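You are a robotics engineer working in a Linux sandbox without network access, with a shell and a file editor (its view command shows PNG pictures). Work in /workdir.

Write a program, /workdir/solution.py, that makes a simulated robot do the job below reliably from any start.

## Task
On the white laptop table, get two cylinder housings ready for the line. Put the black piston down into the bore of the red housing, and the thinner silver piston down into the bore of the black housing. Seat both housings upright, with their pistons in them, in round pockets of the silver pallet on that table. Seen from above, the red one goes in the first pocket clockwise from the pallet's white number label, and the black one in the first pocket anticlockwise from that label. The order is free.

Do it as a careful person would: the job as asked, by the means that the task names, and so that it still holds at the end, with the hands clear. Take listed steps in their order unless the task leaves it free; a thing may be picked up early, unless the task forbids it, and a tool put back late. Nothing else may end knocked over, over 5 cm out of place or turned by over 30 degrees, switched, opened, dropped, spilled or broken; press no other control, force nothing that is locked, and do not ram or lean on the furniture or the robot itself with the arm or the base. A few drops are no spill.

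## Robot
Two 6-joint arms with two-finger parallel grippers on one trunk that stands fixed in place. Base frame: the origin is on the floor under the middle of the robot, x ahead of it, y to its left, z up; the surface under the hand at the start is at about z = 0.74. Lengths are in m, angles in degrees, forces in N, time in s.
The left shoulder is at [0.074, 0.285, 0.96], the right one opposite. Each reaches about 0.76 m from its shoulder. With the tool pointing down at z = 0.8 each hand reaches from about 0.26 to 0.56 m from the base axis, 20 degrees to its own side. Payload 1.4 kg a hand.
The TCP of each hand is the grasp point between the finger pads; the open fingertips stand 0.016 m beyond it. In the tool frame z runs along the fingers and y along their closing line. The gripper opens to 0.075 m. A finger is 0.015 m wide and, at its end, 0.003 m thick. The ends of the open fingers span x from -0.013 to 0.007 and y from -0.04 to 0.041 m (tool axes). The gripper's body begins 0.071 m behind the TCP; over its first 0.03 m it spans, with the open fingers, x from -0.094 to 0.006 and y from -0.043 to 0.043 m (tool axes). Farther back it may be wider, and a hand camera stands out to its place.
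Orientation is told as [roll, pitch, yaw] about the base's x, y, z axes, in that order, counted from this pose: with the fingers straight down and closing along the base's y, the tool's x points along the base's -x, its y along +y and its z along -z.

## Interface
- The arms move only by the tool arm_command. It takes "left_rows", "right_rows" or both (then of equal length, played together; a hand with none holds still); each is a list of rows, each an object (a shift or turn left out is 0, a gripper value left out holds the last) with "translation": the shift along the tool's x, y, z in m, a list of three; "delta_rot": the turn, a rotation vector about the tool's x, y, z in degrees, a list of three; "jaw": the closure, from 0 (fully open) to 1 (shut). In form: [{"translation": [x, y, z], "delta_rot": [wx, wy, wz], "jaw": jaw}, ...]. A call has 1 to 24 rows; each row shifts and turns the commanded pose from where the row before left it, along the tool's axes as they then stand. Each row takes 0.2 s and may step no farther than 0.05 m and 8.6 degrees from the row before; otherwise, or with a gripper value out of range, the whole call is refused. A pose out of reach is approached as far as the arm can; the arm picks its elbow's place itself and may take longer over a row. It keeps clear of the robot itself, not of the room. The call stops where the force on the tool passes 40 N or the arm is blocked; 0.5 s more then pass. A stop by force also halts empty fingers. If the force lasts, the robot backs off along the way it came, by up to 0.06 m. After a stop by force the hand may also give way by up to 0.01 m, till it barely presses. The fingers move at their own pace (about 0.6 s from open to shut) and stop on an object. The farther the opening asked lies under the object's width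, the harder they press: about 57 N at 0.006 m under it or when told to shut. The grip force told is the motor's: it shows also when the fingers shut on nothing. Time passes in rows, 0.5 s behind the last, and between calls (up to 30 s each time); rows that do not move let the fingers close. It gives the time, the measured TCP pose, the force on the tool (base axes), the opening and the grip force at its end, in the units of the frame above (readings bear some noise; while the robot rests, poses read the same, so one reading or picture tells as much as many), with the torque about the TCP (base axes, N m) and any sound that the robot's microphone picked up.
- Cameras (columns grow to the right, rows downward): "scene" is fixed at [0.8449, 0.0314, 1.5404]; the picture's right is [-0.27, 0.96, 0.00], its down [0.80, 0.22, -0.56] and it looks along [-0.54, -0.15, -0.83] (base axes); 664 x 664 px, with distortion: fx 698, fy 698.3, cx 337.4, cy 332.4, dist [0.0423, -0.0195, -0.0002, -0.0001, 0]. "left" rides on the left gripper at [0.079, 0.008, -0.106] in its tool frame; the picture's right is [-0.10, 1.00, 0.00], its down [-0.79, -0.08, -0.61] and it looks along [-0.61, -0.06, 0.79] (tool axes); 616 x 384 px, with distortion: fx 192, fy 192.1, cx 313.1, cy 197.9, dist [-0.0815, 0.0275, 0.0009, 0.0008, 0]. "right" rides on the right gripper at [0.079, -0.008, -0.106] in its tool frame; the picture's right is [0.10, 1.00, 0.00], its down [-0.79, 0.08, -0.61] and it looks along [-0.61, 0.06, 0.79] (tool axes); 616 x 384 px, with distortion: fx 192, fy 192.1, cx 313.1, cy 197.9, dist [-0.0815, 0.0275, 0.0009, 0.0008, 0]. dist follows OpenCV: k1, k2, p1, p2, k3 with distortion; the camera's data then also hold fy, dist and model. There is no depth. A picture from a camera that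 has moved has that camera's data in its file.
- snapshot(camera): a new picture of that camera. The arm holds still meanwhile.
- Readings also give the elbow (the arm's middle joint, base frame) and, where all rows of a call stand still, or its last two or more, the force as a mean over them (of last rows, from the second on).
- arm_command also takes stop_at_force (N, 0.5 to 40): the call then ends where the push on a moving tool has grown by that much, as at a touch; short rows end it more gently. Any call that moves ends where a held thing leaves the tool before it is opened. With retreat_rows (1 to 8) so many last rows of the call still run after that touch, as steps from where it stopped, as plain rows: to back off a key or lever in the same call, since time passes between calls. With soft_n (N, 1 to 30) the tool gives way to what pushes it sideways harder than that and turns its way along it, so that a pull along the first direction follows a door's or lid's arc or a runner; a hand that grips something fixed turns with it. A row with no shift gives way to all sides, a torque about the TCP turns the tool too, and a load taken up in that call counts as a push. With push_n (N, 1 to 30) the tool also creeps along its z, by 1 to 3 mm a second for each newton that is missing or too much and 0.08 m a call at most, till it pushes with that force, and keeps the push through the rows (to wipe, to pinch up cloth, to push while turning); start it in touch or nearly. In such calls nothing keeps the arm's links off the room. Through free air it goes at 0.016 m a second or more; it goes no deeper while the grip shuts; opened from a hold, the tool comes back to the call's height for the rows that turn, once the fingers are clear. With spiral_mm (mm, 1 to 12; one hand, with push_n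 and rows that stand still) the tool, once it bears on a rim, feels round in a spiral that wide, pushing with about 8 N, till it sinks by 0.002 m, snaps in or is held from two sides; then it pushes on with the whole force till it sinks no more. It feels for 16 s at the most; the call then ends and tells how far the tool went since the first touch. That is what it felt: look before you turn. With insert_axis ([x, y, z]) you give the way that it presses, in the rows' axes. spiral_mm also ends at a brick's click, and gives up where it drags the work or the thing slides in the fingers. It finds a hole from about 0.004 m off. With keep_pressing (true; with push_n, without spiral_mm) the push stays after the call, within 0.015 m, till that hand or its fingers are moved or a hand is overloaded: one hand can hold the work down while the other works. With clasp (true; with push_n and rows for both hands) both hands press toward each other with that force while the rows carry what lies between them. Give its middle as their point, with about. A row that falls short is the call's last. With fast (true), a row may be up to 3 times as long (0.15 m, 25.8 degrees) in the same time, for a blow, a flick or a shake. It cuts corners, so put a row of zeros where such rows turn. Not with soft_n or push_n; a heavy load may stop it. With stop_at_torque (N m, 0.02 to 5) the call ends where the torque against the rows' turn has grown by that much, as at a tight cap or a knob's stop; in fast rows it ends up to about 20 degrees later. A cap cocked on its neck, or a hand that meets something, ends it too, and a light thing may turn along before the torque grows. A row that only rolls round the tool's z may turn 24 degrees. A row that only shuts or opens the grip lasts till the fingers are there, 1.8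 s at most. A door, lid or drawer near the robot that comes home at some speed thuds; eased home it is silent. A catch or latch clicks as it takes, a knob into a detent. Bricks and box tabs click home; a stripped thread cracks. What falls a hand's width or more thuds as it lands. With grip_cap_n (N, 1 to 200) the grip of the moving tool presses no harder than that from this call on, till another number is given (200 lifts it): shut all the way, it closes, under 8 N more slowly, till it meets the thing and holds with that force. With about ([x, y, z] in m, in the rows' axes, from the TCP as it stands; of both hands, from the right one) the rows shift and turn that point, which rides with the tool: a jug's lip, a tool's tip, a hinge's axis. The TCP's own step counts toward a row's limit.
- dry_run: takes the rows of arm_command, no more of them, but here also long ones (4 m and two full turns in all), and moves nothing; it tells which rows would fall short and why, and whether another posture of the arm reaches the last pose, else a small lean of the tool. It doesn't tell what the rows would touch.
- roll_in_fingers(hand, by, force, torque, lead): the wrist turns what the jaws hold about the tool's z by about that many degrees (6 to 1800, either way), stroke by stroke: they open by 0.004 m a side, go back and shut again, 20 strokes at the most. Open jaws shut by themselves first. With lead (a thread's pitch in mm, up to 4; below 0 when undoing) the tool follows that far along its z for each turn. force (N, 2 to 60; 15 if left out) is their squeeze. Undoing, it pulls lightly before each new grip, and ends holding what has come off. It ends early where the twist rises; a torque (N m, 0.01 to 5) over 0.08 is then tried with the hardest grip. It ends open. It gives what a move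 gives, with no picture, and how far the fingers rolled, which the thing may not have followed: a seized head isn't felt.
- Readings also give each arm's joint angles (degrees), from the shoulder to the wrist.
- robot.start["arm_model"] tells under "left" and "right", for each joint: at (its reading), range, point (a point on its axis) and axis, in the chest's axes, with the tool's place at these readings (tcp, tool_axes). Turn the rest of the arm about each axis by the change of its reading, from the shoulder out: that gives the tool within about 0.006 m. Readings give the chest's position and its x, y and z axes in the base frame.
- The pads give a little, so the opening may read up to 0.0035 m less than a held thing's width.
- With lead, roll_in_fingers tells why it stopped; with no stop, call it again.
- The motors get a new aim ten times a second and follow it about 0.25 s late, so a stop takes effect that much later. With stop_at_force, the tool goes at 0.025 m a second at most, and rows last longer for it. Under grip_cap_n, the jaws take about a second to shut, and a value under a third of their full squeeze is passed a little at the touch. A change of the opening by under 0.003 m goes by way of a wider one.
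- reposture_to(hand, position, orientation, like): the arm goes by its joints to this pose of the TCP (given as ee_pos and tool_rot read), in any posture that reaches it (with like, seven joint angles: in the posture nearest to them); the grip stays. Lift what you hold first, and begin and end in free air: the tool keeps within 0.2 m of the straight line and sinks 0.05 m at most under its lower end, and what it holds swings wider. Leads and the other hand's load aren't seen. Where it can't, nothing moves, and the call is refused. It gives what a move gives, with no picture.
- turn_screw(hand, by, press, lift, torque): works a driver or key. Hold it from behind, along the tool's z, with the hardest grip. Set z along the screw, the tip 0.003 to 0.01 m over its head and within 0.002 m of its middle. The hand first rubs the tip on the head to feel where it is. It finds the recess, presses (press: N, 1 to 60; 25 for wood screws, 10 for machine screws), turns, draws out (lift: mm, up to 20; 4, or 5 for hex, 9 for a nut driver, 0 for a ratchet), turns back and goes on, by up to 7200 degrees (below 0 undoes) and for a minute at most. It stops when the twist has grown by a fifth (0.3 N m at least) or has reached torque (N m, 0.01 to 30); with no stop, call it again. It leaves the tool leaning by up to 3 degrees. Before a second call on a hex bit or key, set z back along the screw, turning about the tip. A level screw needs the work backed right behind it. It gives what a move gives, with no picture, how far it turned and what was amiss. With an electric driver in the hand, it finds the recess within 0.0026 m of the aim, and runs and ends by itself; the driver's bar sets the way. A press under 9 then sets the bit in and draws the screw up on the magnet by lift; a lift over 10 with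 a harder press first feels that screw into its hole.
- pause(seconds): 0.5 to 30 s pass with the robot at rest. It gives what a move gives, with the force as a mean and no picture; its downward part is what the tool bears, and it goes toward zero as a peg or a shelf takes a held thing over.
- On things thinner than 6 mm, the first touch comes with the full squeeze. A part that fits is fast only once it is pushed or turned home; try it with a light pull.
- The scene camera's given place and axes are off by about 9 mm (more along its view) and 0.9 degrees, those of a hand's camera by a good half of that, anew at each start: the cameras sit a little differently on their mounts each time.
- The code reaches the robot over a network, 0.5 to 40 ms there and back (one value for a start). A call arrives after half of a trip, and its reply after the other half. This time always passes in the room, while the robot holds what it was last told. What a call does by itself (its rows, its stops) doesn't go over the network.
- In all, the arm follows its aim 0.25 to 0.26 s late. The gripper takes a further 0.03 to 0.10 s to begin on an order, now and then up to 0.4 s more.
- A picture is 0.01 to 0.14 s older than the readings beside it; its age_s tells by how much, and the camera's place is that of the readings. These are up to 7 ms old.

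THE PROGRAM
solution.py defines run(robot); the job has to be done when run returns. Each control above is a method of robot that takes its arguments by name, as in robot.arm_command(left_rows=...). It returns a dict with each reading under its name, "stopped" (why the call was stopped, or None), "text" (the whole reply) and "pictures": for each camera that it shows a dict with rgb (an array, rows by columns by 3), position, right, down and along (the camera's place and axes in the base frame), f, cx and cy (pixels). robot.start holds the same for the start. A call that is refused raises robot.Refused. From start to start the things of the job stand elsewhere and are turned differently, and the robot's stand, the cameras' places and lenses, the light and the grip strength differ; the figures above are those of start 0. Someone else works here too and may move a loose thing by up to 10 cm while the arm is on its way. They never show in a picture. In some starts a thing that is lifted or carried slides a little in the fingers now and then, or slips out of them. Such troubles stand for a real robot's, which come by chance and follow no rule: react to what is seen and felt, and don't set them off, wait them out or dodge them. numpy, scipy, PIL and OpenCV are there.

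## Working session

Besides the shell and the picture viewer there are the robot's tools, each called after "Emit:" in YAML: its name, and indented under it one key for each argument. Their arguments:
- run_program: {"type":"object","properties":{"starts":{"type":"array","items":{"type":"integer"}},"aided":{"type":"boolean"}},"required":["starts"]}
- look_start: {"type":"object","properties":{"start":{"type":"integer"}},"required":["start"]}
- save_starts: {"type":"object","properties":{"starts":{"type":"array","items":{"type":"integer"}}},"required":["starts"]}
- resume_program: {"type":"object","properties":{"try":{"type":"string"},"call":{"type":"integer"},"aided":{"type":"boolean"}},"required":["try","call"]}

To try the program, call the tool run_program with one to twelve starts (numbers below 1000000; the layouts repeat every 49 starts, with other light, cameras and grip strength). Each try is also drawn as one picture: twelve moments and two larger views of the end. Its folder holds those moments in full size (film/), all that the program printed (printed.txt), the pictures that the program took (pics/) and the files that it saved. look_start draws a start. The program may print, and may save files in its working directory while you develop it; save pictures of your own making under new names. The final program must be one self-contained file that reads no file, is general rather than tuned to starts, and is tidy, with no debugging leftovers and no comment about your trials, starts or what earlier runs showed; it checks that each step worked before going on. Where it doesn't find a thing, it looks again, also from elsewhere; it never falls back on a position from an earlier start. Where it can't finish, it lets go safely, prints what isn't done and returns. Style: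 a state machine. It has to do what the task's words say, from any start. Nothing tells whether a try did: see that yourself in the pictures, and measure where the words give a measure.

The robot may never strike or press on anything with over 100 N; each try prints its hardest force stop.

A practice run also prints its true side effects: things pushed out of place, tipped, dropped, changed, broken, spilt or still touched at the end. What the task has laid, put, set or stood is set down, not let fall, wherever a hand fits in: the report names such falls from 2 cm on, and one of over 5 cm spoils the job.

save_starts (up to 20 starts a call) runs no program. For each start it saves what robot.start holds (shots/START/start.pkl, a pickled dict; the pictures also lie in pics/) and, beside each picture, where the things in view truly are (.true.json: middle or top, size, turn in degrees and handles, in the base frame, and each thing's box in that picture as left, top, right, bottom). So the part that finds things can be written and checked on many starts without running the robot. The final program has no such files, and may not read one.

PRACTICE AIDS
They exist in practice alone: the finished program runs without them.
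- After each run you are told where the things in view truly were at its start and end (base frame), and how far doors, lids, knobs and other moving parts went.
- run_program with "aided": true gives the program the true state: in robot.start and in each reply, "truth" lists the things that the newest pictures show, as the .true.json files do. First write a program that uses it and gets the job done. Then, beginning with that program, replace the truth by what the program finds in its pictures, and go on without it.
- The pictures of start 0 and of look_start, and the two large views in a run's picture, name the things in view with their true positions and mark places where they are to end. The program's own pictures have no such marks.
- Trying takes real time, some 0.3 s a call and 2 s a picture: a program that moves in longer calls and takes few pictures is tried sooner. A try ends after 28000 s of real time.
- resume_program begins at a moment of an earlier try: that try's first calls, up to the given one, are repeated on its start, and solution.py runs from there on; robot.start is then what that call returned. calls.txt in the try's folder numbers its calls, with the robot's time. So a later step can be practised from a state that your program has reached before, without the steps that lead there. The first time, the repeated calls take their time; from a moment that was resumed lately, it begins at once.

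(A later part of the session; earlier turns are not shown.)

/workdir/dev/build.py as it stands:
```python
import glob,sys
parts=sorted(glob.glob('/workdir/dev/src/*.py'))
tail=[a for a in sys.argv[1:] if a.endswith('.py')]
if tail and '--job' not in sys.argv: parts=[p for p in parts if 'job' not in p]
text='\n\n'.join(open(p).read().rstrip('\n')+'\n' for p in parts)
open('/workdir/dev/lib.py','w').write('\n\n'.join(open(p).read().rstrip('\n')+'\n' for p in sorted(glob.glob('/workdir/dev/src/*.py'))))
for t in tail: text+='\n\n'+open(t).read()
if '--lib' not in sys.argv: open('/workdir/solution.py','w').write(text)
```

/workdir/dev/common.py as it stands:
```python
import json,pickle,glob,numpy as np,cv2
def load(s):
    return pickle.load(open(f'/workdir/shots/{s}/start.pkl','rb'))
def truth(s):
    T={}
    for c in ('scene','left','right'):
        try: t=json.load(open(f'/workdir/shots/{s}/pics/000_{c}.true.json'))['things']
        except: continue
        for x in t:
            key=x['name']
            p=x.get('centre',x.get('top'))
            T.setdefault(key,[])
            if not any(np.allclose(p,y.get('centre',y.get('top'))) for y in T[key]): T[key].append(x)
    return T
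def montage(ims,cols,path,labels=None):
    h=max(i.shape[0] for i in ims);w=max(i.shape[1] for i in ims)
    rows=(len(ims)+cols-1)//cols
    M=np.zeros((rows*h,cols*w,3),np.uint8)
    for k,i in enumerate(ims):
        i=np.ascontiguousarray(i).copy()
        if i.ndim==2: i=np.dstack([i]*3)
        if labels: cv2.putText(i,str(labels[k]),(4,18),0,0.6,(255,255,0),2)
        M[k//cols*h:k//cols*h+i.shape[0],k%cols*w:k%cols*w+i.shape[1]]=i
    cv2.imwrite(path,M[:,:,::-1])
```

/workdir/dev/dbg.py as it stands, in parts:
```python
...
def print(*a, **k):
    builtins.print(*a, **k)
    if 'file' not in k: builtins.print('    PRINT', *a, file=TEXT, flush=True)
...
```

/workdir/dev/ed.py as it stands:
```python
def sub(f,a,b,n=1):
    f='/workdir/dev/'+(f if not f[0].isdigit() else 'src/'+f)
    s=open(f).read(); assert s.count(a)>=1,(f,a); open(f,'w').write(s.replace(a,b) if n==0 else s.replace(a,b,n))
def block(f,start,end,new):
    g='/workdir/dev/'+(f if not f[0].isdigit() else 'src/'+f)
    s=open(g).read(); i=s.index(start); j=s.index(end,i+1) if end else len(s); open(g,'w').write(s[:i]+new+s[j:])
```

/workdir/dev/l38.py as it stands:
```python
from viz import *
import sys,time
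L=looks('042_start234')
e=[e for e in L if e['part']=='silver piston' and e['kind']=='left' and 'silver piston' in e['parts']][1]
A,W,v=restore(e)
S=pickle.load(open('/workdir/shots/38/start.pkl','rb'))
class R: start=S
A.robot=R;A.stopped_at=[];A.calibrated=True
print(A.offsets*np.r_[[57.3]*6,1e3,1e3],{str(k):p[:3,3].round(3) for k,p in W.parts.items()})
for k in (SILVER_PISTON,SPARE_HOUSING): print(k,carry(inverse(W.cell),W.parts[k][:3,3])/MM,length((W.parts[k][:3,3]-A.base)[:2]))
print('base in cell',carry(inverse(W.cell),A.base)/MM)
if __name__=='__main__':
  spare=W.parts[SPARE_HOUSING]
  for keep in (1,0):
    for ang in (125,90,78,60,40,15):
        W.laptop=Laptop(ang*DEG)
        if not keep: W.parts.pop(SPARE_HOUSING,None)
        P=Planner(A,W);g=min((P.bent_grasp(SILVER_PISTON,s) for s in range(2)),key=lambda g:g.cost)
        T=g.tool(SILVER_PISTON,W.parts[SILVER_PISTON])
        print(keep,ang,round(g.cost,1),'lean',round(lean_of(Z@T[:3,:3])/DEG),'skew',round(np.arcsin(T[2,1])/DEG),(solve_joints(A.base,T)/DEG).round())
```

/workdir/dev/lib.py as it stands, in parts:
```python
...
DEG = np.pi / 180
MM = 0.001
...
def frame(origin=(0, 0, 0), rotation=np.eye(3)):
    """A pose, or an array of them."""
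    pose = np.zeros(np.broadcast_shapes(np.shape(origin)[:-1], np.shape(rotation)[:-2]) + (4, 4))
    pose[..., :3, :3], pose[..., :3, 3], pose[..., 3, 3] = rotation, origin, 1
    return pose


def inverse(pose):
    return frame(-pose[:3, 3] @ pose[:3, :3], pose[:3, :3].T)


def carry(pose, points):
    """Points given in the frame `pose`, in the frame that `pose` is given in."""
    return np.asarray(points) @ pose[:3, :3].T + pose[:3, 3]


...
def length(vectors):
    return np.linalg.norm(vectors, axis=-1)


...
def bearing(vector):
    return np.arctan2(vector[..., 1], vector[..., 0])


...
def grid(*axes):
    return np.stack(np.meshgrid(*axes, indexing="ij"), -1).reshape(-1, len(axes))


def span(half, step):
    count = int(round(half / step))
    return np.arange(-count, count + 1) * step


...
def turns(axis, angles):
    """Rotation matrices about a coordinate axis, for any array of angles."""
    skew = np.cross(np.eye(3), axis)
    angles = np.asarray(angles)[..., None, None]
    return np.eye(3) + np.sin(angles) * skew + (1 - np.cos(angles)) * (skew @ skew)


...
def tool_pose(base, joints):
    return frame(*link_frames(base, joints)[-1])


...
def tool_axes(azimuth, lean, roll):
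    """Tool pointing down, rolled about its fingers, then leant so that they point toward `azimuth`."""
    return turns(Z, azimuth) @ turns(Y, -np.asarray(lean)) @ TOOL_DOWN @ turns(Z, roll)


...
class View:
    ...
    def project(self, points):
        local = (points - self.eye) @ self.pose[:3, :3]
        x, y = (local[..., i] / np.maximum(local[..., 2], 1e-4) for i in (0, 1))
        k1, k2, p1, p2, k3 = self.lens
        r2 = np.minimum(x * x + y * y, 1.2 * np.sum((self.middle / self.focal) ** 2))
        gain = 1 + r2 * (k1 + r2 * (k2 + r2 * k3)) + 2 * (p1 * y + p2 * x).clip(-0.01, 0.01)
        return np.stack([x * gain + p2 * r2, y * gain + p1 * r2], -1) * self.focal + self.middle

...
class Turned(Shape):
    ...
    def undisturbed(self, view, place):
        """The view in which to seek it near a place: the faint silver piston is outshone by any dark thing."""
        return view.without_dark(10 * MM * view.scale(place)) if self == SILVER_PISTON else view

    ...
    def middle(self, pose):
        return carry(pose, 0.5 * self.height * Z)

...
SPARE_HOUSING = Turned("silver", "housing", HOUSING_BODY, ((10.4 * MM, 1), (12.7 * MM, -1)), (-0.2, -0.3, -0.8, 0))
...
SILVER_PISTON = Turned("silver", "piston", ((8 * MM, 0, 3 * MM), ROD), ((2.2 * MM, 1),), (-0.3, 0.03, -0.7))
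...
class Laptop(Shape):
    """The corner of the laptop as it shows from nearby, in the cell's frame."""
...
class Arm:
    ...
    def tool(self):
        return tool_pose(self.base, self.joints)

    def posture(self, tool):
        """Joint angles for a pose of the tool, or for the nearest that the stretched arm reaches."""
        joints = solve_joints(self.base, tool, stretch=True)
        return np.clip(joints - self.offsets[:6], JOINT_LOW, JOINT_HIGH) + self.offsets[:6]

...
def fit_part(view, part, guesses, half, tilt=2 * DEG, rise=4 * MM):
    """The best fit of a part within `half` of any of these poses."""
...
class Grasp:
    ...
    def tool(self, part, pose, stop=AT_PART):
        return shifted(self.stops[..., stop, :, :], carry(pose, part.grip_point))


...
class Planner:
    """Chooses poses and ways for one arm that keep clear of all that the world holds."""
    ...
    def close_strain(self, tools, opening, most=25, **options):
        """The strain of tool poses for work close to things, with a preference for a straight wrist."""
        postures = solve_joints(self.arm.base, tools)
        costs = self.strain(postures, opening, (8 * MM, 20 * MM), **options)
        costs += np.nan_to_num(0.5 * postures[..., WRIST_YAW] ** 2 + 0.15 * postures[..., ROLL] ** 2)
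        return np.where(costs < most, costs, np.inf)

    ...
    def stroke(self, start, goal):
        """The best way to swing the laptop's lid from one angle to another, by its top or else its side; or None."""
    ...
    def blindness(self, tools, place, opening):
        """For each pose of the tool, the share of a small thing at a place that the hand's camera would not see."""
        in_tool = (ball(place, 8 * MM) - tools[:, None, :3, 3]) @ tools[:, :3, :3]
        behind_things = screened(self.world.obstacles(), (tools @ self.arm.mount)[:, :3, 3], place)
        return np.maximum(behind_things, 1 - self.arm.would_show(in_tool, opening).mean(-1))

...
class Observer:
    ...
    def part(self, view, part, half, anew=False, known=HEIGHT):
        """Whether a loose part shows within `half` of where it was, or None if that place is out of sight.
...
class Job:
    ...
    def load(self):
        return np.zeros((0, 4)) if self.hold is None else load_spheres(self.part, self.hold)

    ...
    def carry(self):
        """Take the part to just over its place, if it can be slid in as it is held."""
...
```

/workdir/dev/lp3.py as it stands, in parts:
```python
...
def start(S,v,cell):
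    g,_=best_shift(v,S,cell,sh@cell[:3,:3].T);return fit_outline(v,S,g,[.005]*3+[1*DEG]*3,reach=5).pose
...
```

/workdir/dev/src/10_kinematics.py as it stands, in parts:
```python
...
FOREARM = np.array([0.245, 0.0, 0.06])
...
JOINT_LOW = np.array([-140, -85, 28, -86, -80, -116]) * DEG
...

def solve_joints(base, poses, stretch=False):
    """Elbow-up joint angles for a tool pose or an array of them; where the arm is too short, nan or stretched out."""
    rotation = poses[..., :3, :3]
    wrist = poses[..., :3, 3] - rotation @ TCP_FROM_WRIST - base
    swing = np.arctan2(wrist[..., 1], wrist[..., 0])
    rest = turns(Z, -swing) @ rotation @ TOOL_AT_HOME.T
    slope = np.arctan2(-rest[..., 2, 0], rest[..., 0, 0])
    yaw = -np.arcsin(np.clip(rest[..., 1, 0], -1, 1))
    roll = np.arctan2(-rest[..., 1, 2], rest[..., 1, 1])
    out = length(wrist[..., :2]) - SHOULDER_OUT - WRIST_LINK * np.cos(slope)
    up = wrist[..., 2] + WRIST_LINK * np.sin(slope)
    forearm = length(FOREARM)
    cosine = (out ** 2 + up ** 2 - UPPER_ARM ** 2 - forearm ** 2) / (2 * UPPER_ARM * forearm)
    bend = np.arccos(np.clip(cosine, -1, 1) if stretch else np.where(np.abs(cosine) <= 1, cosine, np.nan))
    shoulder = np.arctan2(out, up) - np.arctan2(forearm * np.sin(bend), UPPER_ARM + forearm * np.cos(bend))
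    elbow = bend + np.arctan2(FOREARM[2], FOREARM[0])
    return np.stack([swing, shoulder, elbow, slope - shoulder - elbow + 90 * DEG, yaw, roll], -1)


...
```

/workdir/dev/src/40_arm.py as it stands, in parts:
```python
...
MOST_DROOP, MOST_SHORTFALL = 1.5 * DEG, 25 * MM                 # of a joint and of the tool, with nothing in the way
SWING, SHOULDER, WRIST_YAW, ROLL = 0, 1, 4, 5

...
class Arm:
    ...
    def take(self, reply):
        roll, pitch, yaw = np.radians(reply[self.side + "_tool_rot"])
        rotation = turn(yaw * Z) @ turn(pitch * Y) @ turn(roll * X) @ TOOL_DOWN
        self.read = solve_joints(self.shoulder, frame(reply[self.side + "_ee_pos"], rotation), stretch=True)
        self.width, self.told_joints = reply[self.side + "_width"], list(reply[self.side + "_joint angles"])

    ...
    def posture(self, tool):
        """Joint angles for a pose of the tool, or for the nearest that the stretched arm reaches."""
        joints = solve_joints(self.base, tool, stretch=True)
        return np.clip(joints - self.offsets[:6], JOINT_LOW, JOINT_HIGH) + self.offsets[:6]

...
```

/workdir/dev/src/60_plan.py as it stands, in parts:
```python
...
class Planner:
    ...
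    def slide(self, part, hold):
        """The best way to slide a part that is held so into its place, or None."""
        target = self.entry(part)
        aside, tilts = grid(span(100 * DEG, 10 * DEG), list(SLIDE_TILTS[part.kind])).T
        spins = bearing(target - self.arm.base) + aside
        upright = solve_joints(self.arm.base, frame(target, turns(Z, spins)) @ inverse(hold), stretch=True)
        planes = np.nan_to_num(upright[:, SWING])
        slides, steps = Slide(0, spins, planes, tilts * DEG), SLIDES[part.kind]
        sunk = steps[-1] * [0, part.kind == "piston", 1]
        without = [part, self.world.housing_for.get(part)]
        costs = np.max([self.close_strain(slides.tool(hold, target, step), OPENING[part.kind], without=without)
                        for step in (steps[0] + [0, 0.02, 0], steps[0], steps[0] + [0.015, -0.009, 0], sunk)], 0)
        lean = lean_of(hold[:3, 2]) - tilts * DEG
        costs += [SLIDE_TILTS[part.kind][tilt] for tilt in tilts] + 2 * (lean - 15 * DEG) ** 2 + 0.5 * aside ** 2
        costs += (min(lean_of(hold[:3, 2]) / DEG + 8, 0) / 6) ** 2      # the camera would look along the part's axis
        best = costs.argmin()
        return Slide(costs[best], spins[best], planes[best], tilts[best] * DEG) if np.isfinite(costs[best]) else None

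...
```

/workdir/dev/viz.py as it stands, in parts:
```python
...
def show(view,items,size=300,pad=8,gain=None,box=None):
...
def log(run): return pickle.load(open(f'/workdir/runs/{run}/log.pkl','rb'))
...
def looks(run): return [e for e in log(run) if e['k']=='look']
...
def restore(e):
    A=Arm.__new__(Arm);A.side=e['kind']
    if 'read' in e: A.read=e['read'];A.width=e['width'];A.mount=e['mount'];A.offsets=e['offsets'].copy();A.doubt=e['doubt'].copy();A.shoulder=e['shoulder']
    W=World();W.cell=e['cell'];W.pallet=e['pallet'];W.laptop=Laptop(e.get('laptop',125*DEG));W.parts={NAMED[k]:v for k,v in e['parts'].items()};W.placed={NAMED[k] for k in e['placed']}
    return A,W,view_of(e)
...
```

```bash
cd /workdir/dev; cat > /tmp/t.py <<'E'
from l38 import *
W.laptop=Laptop(50*DEG);s=Planner(A,W).stroke(50*DEG,125*DEG)
for a in (125,128,130,133,136):
    T=s.tool(W.cell,a*DEG);q=A.posture(T);print(a,(q/DEG).round(),(tool_pose(A.base,q)-T)[:3,3]/MM)
E
PYTHONPATH=.:$PYTHONPATH python /tmp/t.py | tail -5; for s in 38 87 136 185; do echo == $s; awk '/swing_lid/{on=1} on' ../runs/052_start$s/log.txt | grep -E " (approach|grip|examine|search|lift) silver|grasp|    part |short by|shut|PRINT|look" | sed 's/cpu[0-9]*//; s/silver piston l//; s/^ *//; s/  */ /g; s/far \[[^]]*\]//; s/ left$//' | cut -c1-90 | head -34 | tr '\n' '|'; echo; done
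```

```text
125 [  8.  75.  37. -11.  28.  -2.] [-0.  0. -0.]
128 [ 8. 80. 28. -7. 29. -3.] [-2.18 -0.32 -9.53]
130 [ 9. 87. 28.  0. 29. -3.] [ -33.73   -5.16 -112.98]
133 [ 9. 88. 28.  0. 30. -3.] [ -40.99   -6.58 -112.7 ]
136 [10. 88. 28.  0. 30. -4.] [ -48.09   -8.06 -112.29]
== 38
short by 12 [-0.6 -0. -0.3 -0.5 1.5 0.1]|look 28|short by 11 [ 0.3 -1.5 0.6 -0.7 -0.3 -0.3]|look 29|short by 9 [-0.1 1.1 -0.5 0.6 -0.4 -0.1]|look 30|190.6 c107 examine w75.0 q[-20. 31. 65. 34. -1. -1.] |look 31|part True moved [0.7 1.4 0. ] tilt 0|195.8 c109 approach w75.0 q[-0. 53. 64. 16. 13. 13.] |grasp cost 14.3 lean 55 skew 19  at [792.3 241.6 740. ] tilt 0|short by 10 [-0.1 -0.5 -0.4 -0.2 0. 0.2]|look 32|part True moved [ 0.3 -0.2 0. ] tilt 0|look 33|part True moved [ 0.1 -0.1 0. ] tilt 0|PRINT approach: something holds the arm back|short by 11 [-0. -0. -1.2 -0.2 0.1 -0. ]|225.6 c125 approach w24.1 q[-2. 51. 77. -5. 12. 28.] |grasp cost 16.6 lean 52 skew -32  at [792.6 241.4 740. ] tilt 0|look 34|part True moved [-0.3 0. 0. ] tilt 0|look 35|part None moved [0. 0. 0.] tilt 0|look 36|part None moved [0. 0. 0.] tilt 0|245.0 c134 grip w24.1 q[ -3. 81. 40. -3. -3. -40.] |grasp error (tool) [-0.5 0.7 -0.5]|shut () w 7.8 F 15.9 dt 3.0|shut () w 7.2 F 47.2 dt 2.4|250.4 c140 lift w7.2 q[ -3. 81. 39. -3. -3. -40.] |look 37|look 38|look 39|
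== 87
short by 24 [-1. 0.6 0.2 1.4 1.9 -0.2]|short by 13 [ 0.5 -0.4 0.1 -1.4 -1.5 0. ]|short by 12 [ 0.9 0.5 -0.9 0.5 -0.4 0.8]|look 34|short by 8 [ 0.4 -0.6 0.2 -0.6 -0.6 -0.1]|look 35|short by 10 [-0. 0.9 0.1 0.2 -0. 0. ]|look 36|231.5 c148 examine w75.3 q[-20. 32. 62. 35. -1. -1.] |look 37|part True moved [-5.2 3.9 0. ] tilt 0|236.5 c150 approach w75.3 q[-0. 56. 59. 17. 13. 13.] |grasp cost 14.3 lean 52 skew -32  at [795.7 246.1 740. ] tilt 0|look 38|part True moved [ 0.1 -0. 0. ] tilt 0|look 39|part None moved [0. 0. 0.] tilt 0|look 40|part None moved [0. 0. 0.] tilt 0|259.4 c159 grip w23.8 q[ -2. 83. 37. -2. 1. -39.] |grasp error (tool) [0.7 1.5 0.2]|shut () w 6.9 F 0.0 dt 2.6|shut () w 0.0 F 1.8 dt 1.7|short by 11 [-0.1 -1. 0.5 -0.9 0.2 0.2]|268.0 c167 examine w24.1 q[ 3. 59. 75. -15. 5. -36.] |look 41|part True moved [10.2 -0.1 0. ] tilt 0|270.8 c169 approach w24.1 q[-5. 51. 68. 11. -1. -2.] |grasp cost 19.7 lean 52 skew -35  at [806. 246. 740.] tilt 0|look 42|part True moved [-0.1 0.1 0. ] tilt 0|look 43|part None moved [0. 0. 0.] tilt 0|short by 21 [-0. 0.7 0.9 1.2 0. 0.1]|
== 136
short by 10 [-0.6 -0.8 1. -0.3 0.9 -0.1]|look 32|short by 11 [ 0.3 -1.6 1. -0.6 -0.6 -0.1]|look 33|short by 12 [ 0.1 0.7 1. -0.5 -0.3 -0.4]|look 34|223.4 c137 examine w74.9 q[-20. 33. 63. 35. -1. 1.] |look 35|part True moved [1.8 0.6 0. ] tilt 0|228.3 c139 approach w74.9 q[-1. 53. 65. 15. 13. 15.] |grasp cost 13.8 lean 57 skew 17  at [783.6 215. 740. ] tilt 0|look 36|part True moved [-0. -0.1 0. ] tilt 0|look 37|part True moved [-0.5 0.1 0. ] tilt 0|PRINT approach: something holds the arm back|short by 10 [-0. -1.4 1.2 -0.5 -0. -0. ]|256.3 c155 approach w24.1 q[-2. 59. 65. -5. 12. 29.] |grasp cost 14.1 lean 57 skew 24  at [783.1 215. 740. ] tilt 0|look 38|part True moved [0. 0.1 0. ] tilt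 0|short by 11 [-0. 1. -0.3 0.3 -0.2 -0.1]|look 39|part True moved [-0. -0.2 0. ] tilt 0|short by 9 [-0.1 0.8 -0.8 1.5 0.2 0. ]|look 40|part None moved [0. 0. 0.] tilt 0|275.8 c165 grip w24.1 q[-3. 84. 34. 1. 19. 40.] |grasp error (tool) [ 0.6 0.7 -0.5]|shut () w 6.0 F 0.0 dt 3.3|short by 10 [ 0.1 -1.1 1.1 -1.5 0.4 0. ]|283.7 c171 examine w24.3 q[ 1. 51. 79. -6. 19. 40.] |look 41|part True moved [ 3.6 -9.6 0. ] tilt 0|
== 185
short by 13 [-0.6 -0.6 0.6 -1.2 1.3 0.1]|look 36|look 37|235.4 c132 examine w74.6 q[-15. 36. 68. 22. -2. -1.] |look 38|part False moved [0. 0. 0.] tilt 93|242.6 c134 search w74.6 q[-17. 19. 130. -7. 21. 29.] |look 39|search silver piston floor 0.764 merit 0.72 sup 0.30 [562.8 31.1 765.2] 1|242.6 c135 search w74.6 q[-17. 19. 130. -7. 21. 29.] |look 40|search silver piston floor 0.740 merit 0.54 sup 0.28 [536.9 48.2 749.5] 114|search silver piston floor 0.781 merit 0.52 sup 0.32 [377.1 75.2 784. ] 22|248.9 c137 search w74.6 q[-25. 33. 91. 42. -1. -2.] |look 41 scene|search silver piston floor 0.740 merit 0.53 sup 0.46 [573.9 100.2 740.1] 0|search silver piston floor 0.781 merit 0.59 sup 0.57 [475.8 -28.3 781.1] 1|257.6 c140 search w74.6 q[ 30. -25. 95. 70. -0. 0.] |look 42|267.4 c143 search w74.6 q[-6. 45. 70. 40. -2. -2.] |look 43|search silver piston floor 0.740 merit 0.66 sup 0.33 [701.6 286.5 744.2] 96|271.1 c145 search w74.6 q[ 2. 45. 67. 25. 11. 15.] |short by 8 [-0.1 -0.8 -0. -0. 0.5 0.2]|look 44|search silver piston floor 0.740 merit 1.04 sup 0.54 [782.3 237.8 739.5] 1|274.1 c147 search w74.6 q[ 1. 44. 68. 23. 15. 16.] |look 45|278.9 c149 search w74.6 q[15. 40. 78. 48. -1. -2.] |look 46|search silver piston floor 0.781 merit 0.56 sup 0.36 [377.1 74.5 782.7] 21|284.1 c151 search w74.6 q[-29. 31. 93. 42. -1. -3.] |look 47|289.1 c153 search w74.6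 q[ -7. 2. 131. 33. -2. -3.] |
```

```bash
cd /workdir/dev; cat > /tmp/e.py <<'E'
from ed import *
sub('10_kinematics.py','''def solve_joints(base, poses, stretch=False):
    """Elbow-up joint angles for a tool pose or an array of them; where the arm is too short, nan or stretched out."""
''','''def solve_joints(base, poses, straightest=None):
    """Elbow-up joint angles for a tool pose or an array of them.

    Where the arm is too short they are nan, unless the elbow's `straightest` angle is given: then it stretches so far.
    """
''')
sub('10_kinematics.py','''    forearm = length(FOREARM)
''','''    forearm, crook = length(FOREARM), np.arctan2(FOREARM[2], FOREARM[0])
''')
sub('10_kinematics.py','''    bend = np.arccos(np.clip(cosine, -1, 1) if stretch else np.where(np.abs(cosine) <= 1, cosine, np.nan))
''','''    bend = np.arccos(np.clip(cosine, -1, 1))
    bend = np.where(np.abs(cosine) <= 1, bend, np.nan) if straightest is None else np.maximum(bend, straightest - crook)
''')
sub('10_kinematics.py','elbow = bend + np.arctan2(FOREARM[2], FOREARM[0])','elbow = bend + crook')
sub('40_arm.py','rotation), stretch=True)','rotation), straightest=0)')
sub('40_arm.py','joints = solve_joints(self.base, tool, stretch=True)','joints = solve_joints(self.base, tool, JOINT_LOW[ELBOW] + self.offsets[ELBOW])')
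sub('40_arm.py','SWING, SHOULDER, WRIST_YAW, ROLL = 0, 1, 4, 5','SWING, SHOULDER, ELBOW, WRIST_YAW, ROLL = 0, 1, 2, 4, 5')
sub('60_plan.py','@ inverse(hold), stretch=True)','@ inverse(hold), straightest=0)')
E
PYTHONPATH=.:$PYTHONPATH python /tmp/e.py; grep -n "stretch=" src/*.py; python build.py --lib; ls ../runs/052_*/log.pkl; cat > /tmp/t.py <<'E'
from viz import *
import os
ims=[];lab=[]
for run,ns in (('052_start38',(32,33,34,36)),('052_start136',(37,38,39,40)),('052_start87',(38,39,40,43))):
    if not os.path.exists(f'../runs/{run}/log.pkl'): continue
    L=looks(run)
    for n in ns:
        A,W,v=restore(L[n]);P=W.parts[SILVER_PISTON]
        ims.append(show(v,[(SILVER_PISTON,P)],size=300,box=[*v.project(SILVER_PISTON.middle(P)),70])[::-1,::-1].copy());lab.append(f'{run[9:]}:{n}')
montage(ims,4,'/tmp/a.png',lab)
E
PYTHONPATH=.:$PYTHONPATH python /tmp/t.py; python cmds.py 052_start38 205 222
```

```text
../runs/052_start136/log.pkl
../runs/052_start185/log.pkl
../runs/052_start38/log.pkl
../runs/052_start87/log.pkl
110 approach 1 207.4 [0.2, 0.1, 0.0] [0.6828, 0.2665, 0.874] 0.075
111 approach 1 210.2 [-10.3, 0.0, 0.5] [0.6829, 0.267, 0.874] 0.028
112 approach 1 211.0 [-5.9, -0.3, 0.0] [0.6824, 0.2674, 0.8741] 0.024
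113 approach 6 212.7 [0.4, 0.1, -0.9] [0.6868, 0.2695, 0.8453] 0.024
115 approach 2 214.2 [3.6, -0.5, -0.8] [0.6943, 0.2659, 0.8576] 0.024
116 approach 14 217.5 [-11.5, 1.4, 2.3] [0.7616, 0.2444, 0.8065] 0.024
118 approach 4 218.9 [-4.6, 1.1, 4.5] [0.7931, 0.2389, 0.8209] 0.0238
120 recover 2 220.6 [4.9, 0.3, -0.8] [0.7853, 0.2416, 0.7899] 0.0241
121 recover 1 221.3 [6.7, -0.2, -1.0] [0.7853, 0.2417, 0.79] 0.0241
```

View /tmp/a.png

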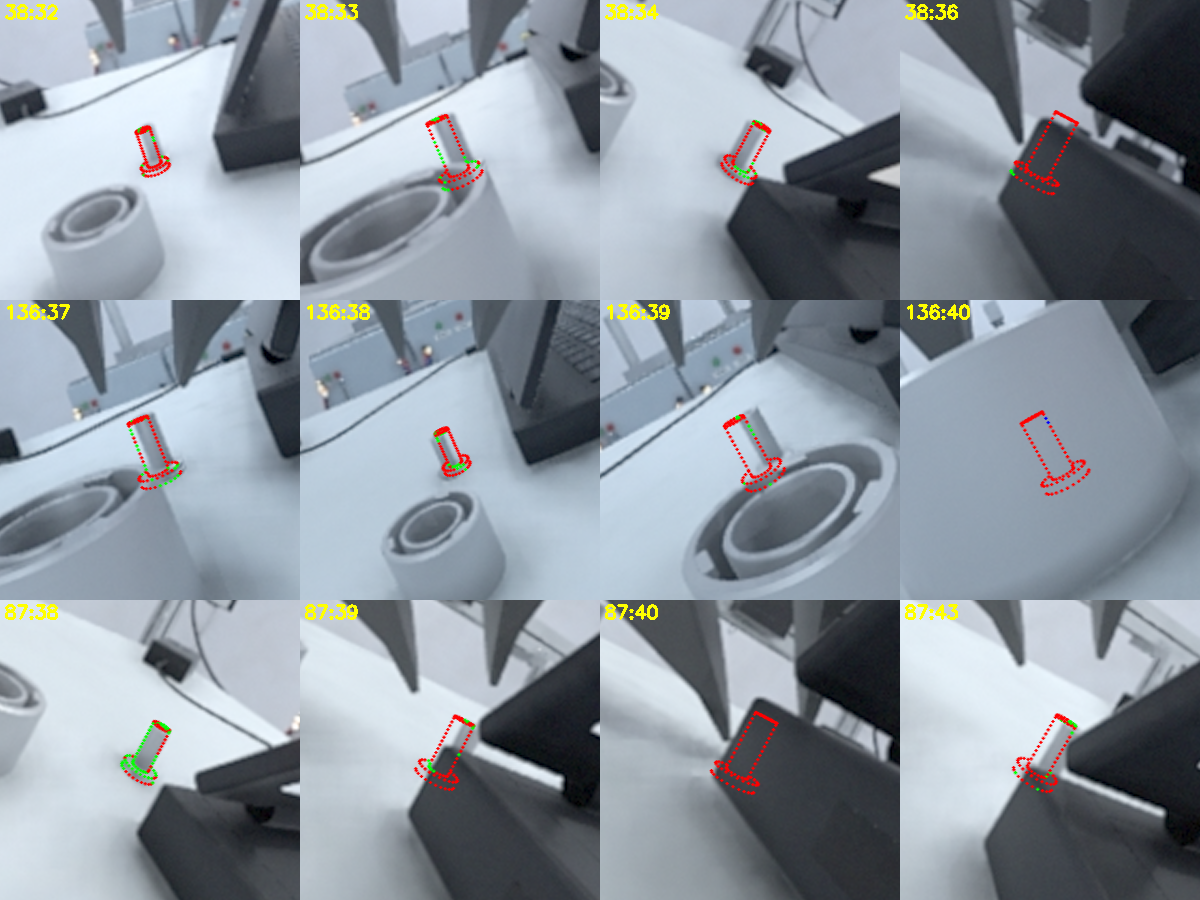

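```bash
cd /workdir/dev; cat > /tmp/t.py <<'E'
from viz import *
for run,ns in (('052_start38',range(31,38)),('052_start136',range(35,42)),('052_start87',range(37,44))):
    L=looks(run)
    for n in ns:
        e=L[n];A,W,v=restore(e)
        if SILVER_PISTON not in W.parts: continue
        t=[x['centre'] for x in e['truth'] if x['name']=='small piston' and x['centre'][0]>.6]
        s=[x['centre'] for x in e['truth'] if x['name']=='large-bore housing' and x['centre'][0]>.6]
        P=W.parts[SILVER_PISTON];f=fit_part(SILVER_PISTON.undisturbed(v,P[:3,3]),SILVER_PISTON,[P],10*MM);g=fit_part(v,SPARE_HOUSING,[W.parts[SPARE_HOUSING]],10*MM)
        print(run[9:],n,e['state'][:4],t,s,'est',(P[:3,3]/MM).round()[:2],'fit',(f.pose[:3,3]/MM).round(1),round(f.merit,2),'spare',(W.parts[SPARE_HOUSING][:2,3]/MM).round(),(g.pose[:3,3]/MM).round(1),round(g.merit,2))
E
PYTHONPATH=.:$PYTHONPATH python /tmp/t.py; grep -A3 "250.4 c140" ../runs/052_start38/log.txt | tail -2 | cut -c1-120; diff bak/src_041/70_job.py bak/src_spare/70_job.py | grep "^>" | cut -c1-125; diff bak/src_041/60_plan.py bak/src_spare/60_plan.py | grep "^>" | cut -c1-125
```

```text
38 31 exam [[0.79, 0.244, 0.752]] [[0.728, 0.304, 0.752]] est [792. 240.] fit [792.2 241.5 739.4] 1.04 spare [730. 300.] [728.6 301.8 739.3] 1.16
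38 32 appr [[0.79, 0.244, 0.752]] [[0.728, 0.304, 0.752]] est [792. 242.] fit [795.5 237.5 740.5] 1.02 spare [729. 302.] [729.6 299.4 741. ] 1.13
38 33 appr [[0.79, 0.244, 0.752]] [[0.728, 0.304, 0.752]] est [793. 241.] fit [793.4 237.7 740. ] 0.69 spare [727. 303.] [729.3 299.4 739.9] 0.83
38 34 appr [[0.79, 0.244, 0.752]] [[0.728, 0.304, 0.752]] est [793. 241.] fit [790.  244.1 740.1] 1.04 spare [727. 303.] [728.2 303.9 739. ] 1.18
38 35 appr [[0.79, 0.244, 0.752]] [[0.728, 0.304, 0.752]] est [792. 241.] fit [789.2 235.5 739.9] 0.35 spare [730. 301.] [723.8 291.  740. ] 0.92
38 36 appr [[0.79, 0.244, 0.752]] [[0.728, 0.304, 0.752]] est [792. 241.] fit [799.9 243.  737.4] 0.09 spare [730. 301.] [733.  295.8 739.2] 0.98
136 35 exam [[0.79, 0.244, 0.752]] [[0.728, 0.304, 0.752]] est [782. 214.] fit [784.5 214.8 741.1] 1.05 spare [723. 274.] [719.9 276.1 741.2] 1.12
136 36 appr [[0.79, 0.244, 0.752]] [[0.728, 0.304, 0.752]] est [784. 215.] fit [784.5 209.  740.7] 1.07 spare [719. 276.] [718.2 272.1 740.9] 1.03
136 37 appr [[0.79, 0.244, 0.752]] [[0.728, 0.304, 0.752]] est [784. 215.] fit [781.6 213.3 741.2] 0.92 spare [717. 277.] [717.  274.5 740.2] 0.78
136 38 appr [[0.79, 0.244, 0.752]] [[0.728, 0.304, 0.752]] est [783. 215.] fit [784.  219.  739.5] 1.07 spare [717. 277.] [722.7 278.6 737.3] 1.04
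136 39 appr [[0.79, 0.244, 0.752]] [[0.728, 0.304, 0.752]] est [783. 215.] fit [782.1 207.6 739.6] 0.68 spare [722. 275.] [718.7 270.  738.7] 0.8
136 40 appr [[0.79, 0.244, 0.752]] [[0.728, 0.304, 0.752]] est [783. 215.] fit [776.9 208.9 740.7] 0.02 spare [722. 275.] [715.7 284.7 740.2] 0.02
136 41 exam [[0.795, 0.234, 0.752]] [[0.728, 0.304, 0.752]] est [783. 215.] fit [786.7 205.2 739.8] 1.06 spare [722. 275.] [720.6 275.6 737.9] 1.08
87 37 exam [[0.79, 0.244, 0.752]] [[0.728, 0.304, 0.752]] est [801. 242.] fit [796.9 246.1 742. ] 1.05 spare [738. 303.] [735.  306.6 741.4] 1.16
87 38 appr [[0.79, 0.244, 0.752]] [[0.728, 0.304, 0.752]] est [796. 246.] fit [797.3 246.  739.4] 1.02 spare [734. 307.] [734.6 306.1 739. ] 1.18
87 39 appr [[0.79, 0.244, 0.752]] [[0.728, 0.304, 0.752]] est [796. 246.] fit [804.8 244.2 739.6] 0.47 spare [733. 306.] [733.9 302.4 740.6] 1.1
87 40 appr [[0.79, 0.244, 0.752]] [[0.728, 0.304, 0.752]] est [796. 246.] fit [805.7 252.8 742.9] 0.1 spare [733. 306.] [738.4 301.  740.4] 0.47
87 41 exam [[0.796, 0.247, 0.752]] [[0.728, 0.304, 0.752]] est [796. 246.] fit [806.2 246.1 739.6] 1.08 spare [733. 306.] [734.7 303.6 740.6] 1.21
87 42 appr [[0.796, 0.247, 0.752]] [[0.728, 0.304, 0.752]] est [806. 246.] fit [804.7 249.7 739.3] 1.05 spare [735. 303.] [736.  306.8 738.5] 1.15
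87 43 appr [[0.796, 0.247, 0.752]] [[0.728, 0.304, 0.752]] est [806. 246.] fit [804.8 242.7 740.1] 0.62 spare [738. 303.] [736.9 299.4 739.2] 1.09
    hold [22.1  0.3 24.4] lean 52.6 change [-1.6  0.3 -0.6] 0.1   
 253.0 c143 carry silver piston l w7.2 q[  2.  57.  80. -17.   1. -37.] cpu62
>     @property
>     def spare_to_shift(self):
>         """Whether the spare housing is still to be set aside, or to be put back."""
>         world = self.world
>         return (world.spare_home is not None and world.spare_away == world.spare_due
>                 and SPARE_HOUSING not in self.given_up)
> 
>             self.part, self.lid_goal, world.spare_due = None, self.lid_home, True
>         if self.spare_to_shift:
>             waiting = [SPARE_HOUSING]
>         elif self.lid_to_swing:
>         if np.isfinite(self.grasp.cost):
>             return self.approach
>         barred = world.spare_home is None and self.planner.free_but_for_spare(part, self.detour)
>         return self.make_room if barred else None
>         self.step = self.planner.onward(self.part, self.hold, self.detour) if self.part in JOB else None
>         arm, part, planner = self.arm, self.part, self.planner
>         down = planner.set_down(part, self.hold) if part in JOB else planner.shift_spare(self.grasp, self.hold)
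>         return self.choose if part in JOB else self.examine
> 
>     def make_room(self):
>         """For a part that the spare housing bars: have that set aside till the rest is done."""
>         self.world.spare_home, self.world.spare_due = self.world.parts[SPARE_HOUSING][:3, 3], False
>         self.examined.clear()
>             if part in JOB and length((place - self.world.seat(part)[:3, 3])[:2]) < 20 * MM:
>         if self.hold is None and self.way_out and part in PARTS:
>         if self.world.spare_away:
>             print(f"Not done: the {SPARE_HOUSING} is not back where it stood.")
>         return self.best_set_down(part, hold, poses, costs)
> 
>     def shift_spare(self, grasp, hold):
>         """The best way to set the spare housing down unturned: well away or, when that is due, where it stood."""
>         spots = [self.world.spare_home]
>         if not self.world.spare_due:
>             spots = [spot for spot in self.free_spots(SPARE_HOUSING) if length(spot - spots[0]) > 0.15]
>         poses = [frame([*spot[:2], TABLE_Z], grasp.axes @ hold[:3, :3]) for spot in spots]
>         return self.best_set_down(SPARE_HOUSING, hold, poses, 0.1 * np.arange(len(spots)))
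> 
>     def best_set_down(self, part, hold, poses, costs):
>         """Of these poses on the table for a held part, each with a cost of its own, the best; or None."""
>         hold = squared_up(part, inverse(grasp.tool(part, pose)) @ pose)
>         step = self.shift_spare(grasp, hold) if part == SPARE_HOUSING else self.onward(part, hold, detour)
> 
>     def free_but_for_spare(self, part, detour):
>         """Whether a part could be taken if the spare housing were not where it is."""
>         cleared = copy.copy(self.world)
>         cleared.parts = dict(self.world.parts)
>         if part == SPARE_HOUSING or cleared.parts.pop(SPARE_HOUSING, None) is None:
>             return False
>         return np.isfinite(Planner(self.arm, cleared).grasp(part, detour, bent_too=True).cost)
```

```bash
cd /workdir/dev; cat > l40.py <<'E'
from viz import *
def setup(run,n):
    e=looks(run)[n];A,W,v=restore(e)
    class R: start=pickle.load(open('/workdir/shots/38/start.pkl','rb'))
    A.robot=R;A.stopped_at=[];A.calibrated=True
    return A,W,v
if __name__=='__main__':
  for run,n in (('052_start38',32),('052_start87',38)):
    A,W,v=setup(run,n);P=Planner(A,W);part=SILVER_PISTON;pose=W.parts[part]
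    print(length((pose[:3,3]-A.base)[:2]),A.mount[:3,3])
    for skew in range(-40,41,8):
        aside,leans=grid(span(30*DEG,2*DEG),np.arange(40,70)*DEG).T
        axes=turns(Z,bearing(pose[:3,3]-A.base)+aside)@turns(X,skew*DEG)@tool_axes(0,leans,0)
        T=frame(carry(pose,part.grip_point)-axes[...,2]*10*MM,axes)
        c=P.close_strain(T,.024,np.inf,without=[part],near_lid=True);ok=np.isfinite(c)
        b=np.ones(len(c));b[ok]=P.blindness(T[ok],part.middle(pose),.024)
        s=''
        for k in (c.argmin(),(c+30*b).argmin()):
            s+=f' | strain {c[k]:.1f} blind {b[k]:.2f} aside {aside[k]/DEG:.0f} lean {leans[k]/DEG:.0f} elbow {solve_joints(A.base,T[k])[2]/DEG:.0f} cam z {(T[k]@A.mount)[2,3]/MM-740:.0f}'
        print(skew,s)
E
python l40.py
```

```text
0.7188427251902128 [ 0.08  0.01 -0.1 ]
-40  | strain 3.8 blind 1.00 aside 30 lean 48 elbow 41 cam z 29 | strain 19.0 blind 0.17 aside 14 lean 52 elbow 32 cam z 21
-32  | strain 5.9 blind 1.00 aside 28 lean 50 elbow 35 cam z 27 | strain 16.2 blind 0.33 aside 14 lean 53 elbow 32 cam z 21
-24  | strain 15.2 blind 0.83 aside 18 lean 53 elbow 29 cam z 22 | strain 15.2 blind 0.83 aside 18 lean 53 elbow 29 cam z 22
-16  | strain 293.8 blind 0.17 aside 10 lean 56 elbow 30 cam z 17 | strain 293.8 blind 0.17 aside 10 lean 56 elbow 30 cam z 17
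-8  | strain 565.3 blind 0.00 aside 0 lean 58 elbow 30 cam z 13 | strain 565.3 blind 0.00 aside 0 lean 58 elbow 30 cam z 13
0  | strain 478.9 blind 0.00 aside -6 lean 58 elbow 29 cam z 14 | strain 478.9 blind 0.00 aside -6 lean 58 elbow 29 cam z 14
8  | strain 307.6 blind 0.17 aside -16 lean 58 elbow 30 cam z 15 | strain 307.6 blind 0.17 aside -16 lean 58 elbow 30 cam z 15
16  | strain 25.8 blind 1.00 aside -22 lean 56 elbow 30 cam z 21 | strain 25.8 blind 1.00 aside -22 lean 56 elbow 30 cam z 21
24  | strain 36.7 blind 0.83 aside -30 lean 53 elbow 31 cam z 29 | strain 36.7 blind 0.83 aside -30 lean 53 elbow 31 cam z 29
32  | strain 593.6 blind 1.00 aside -30 lean 55 elbow 45 cam z 25 | strain 599.1 blind 0.33 aside -30 lean 48 elbow 30 cam z 39
40  | strain 1481.8 blind 0.33 aside -30 lean 44 elbow 30 cam z 46 | strain 1481.8 blind 0.33 aside -30 lean 44 elbow 30 cam z 46
0.7181973856562849 [ 0.08  0.   -0.1 ]
-40  | strain 3.0 blind 0.67 aside 30 lean 48 elbow 41 cam z 30 | strain 5.8 blind 0.17 aside 20 lean 50 elbow 36 cam z 26
-32  | strain 5.5 blind 0.83 aside 28 lean 50 elbow 36 cam z 28 | strain 7.2 blind 0.17 aside 18 lean 51 elbow 31 cam z 26
-24  | strain 14.9 blind 0.67 aside 24 lean 52 elbow 29 cam z 24 | strain 15.9 blind 0.17 aside 16 lean 53 elbow 28 cam z 22
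-16  | strain 269.7 blind 0.00 aside 8 lean 56 elbow 29 cam z 16 | strain 269.7 blind 0.00 aside 8 lean 56 elbow 29 cam z 16
-8  | strain 391.2 blind 0.00 aside 4 lean 57 elbow 29 cam z 14 | strain 391.2 blind 0.00 aside 4 lean 57 elbow 29 cam z 14
0  | strain 498.0 blind 0.00 aside -8 lean 58 elbow 29 cam z 12 | strain 498.0 blind 0.00 aside -8 lean 58 elbow 29 cam z 12
8  | strain 349.6 blind 0.00 aside -12 lean 57 elbow 29 cam z 15 | strain 349.6 blind 0.00 aside -12 lean 57 elbow 29 cam z 15
16  | strain 132.7 blind 1.00 aside -24 lean 56 elbow 30 cam z 18 | strain 140.5 blind 0.33 aside -20 lean 56 elbow 32 cam z 18
24  | strain 15.9 blind 1.00 aside -30 lean 53 elbow 32 cam z 25 | strain 15.9 blind 1.00 aside -30 lean 53 elbow 32 cam z 25
32  | strain 626.5 blind 1.00 aside -30 lean 55 elbow 46 cam z 21 | strain 626.5 blind 1.00 aside -30 lean 55 elbow 46 cam z 21
40  | strain 1780.7 blind 1.00 aside -30 lean 55 elbow 51 cam z 22 | strain 1780.7 blind 1.00 aside -30 lean 55 elbow 51 cam z 22
```

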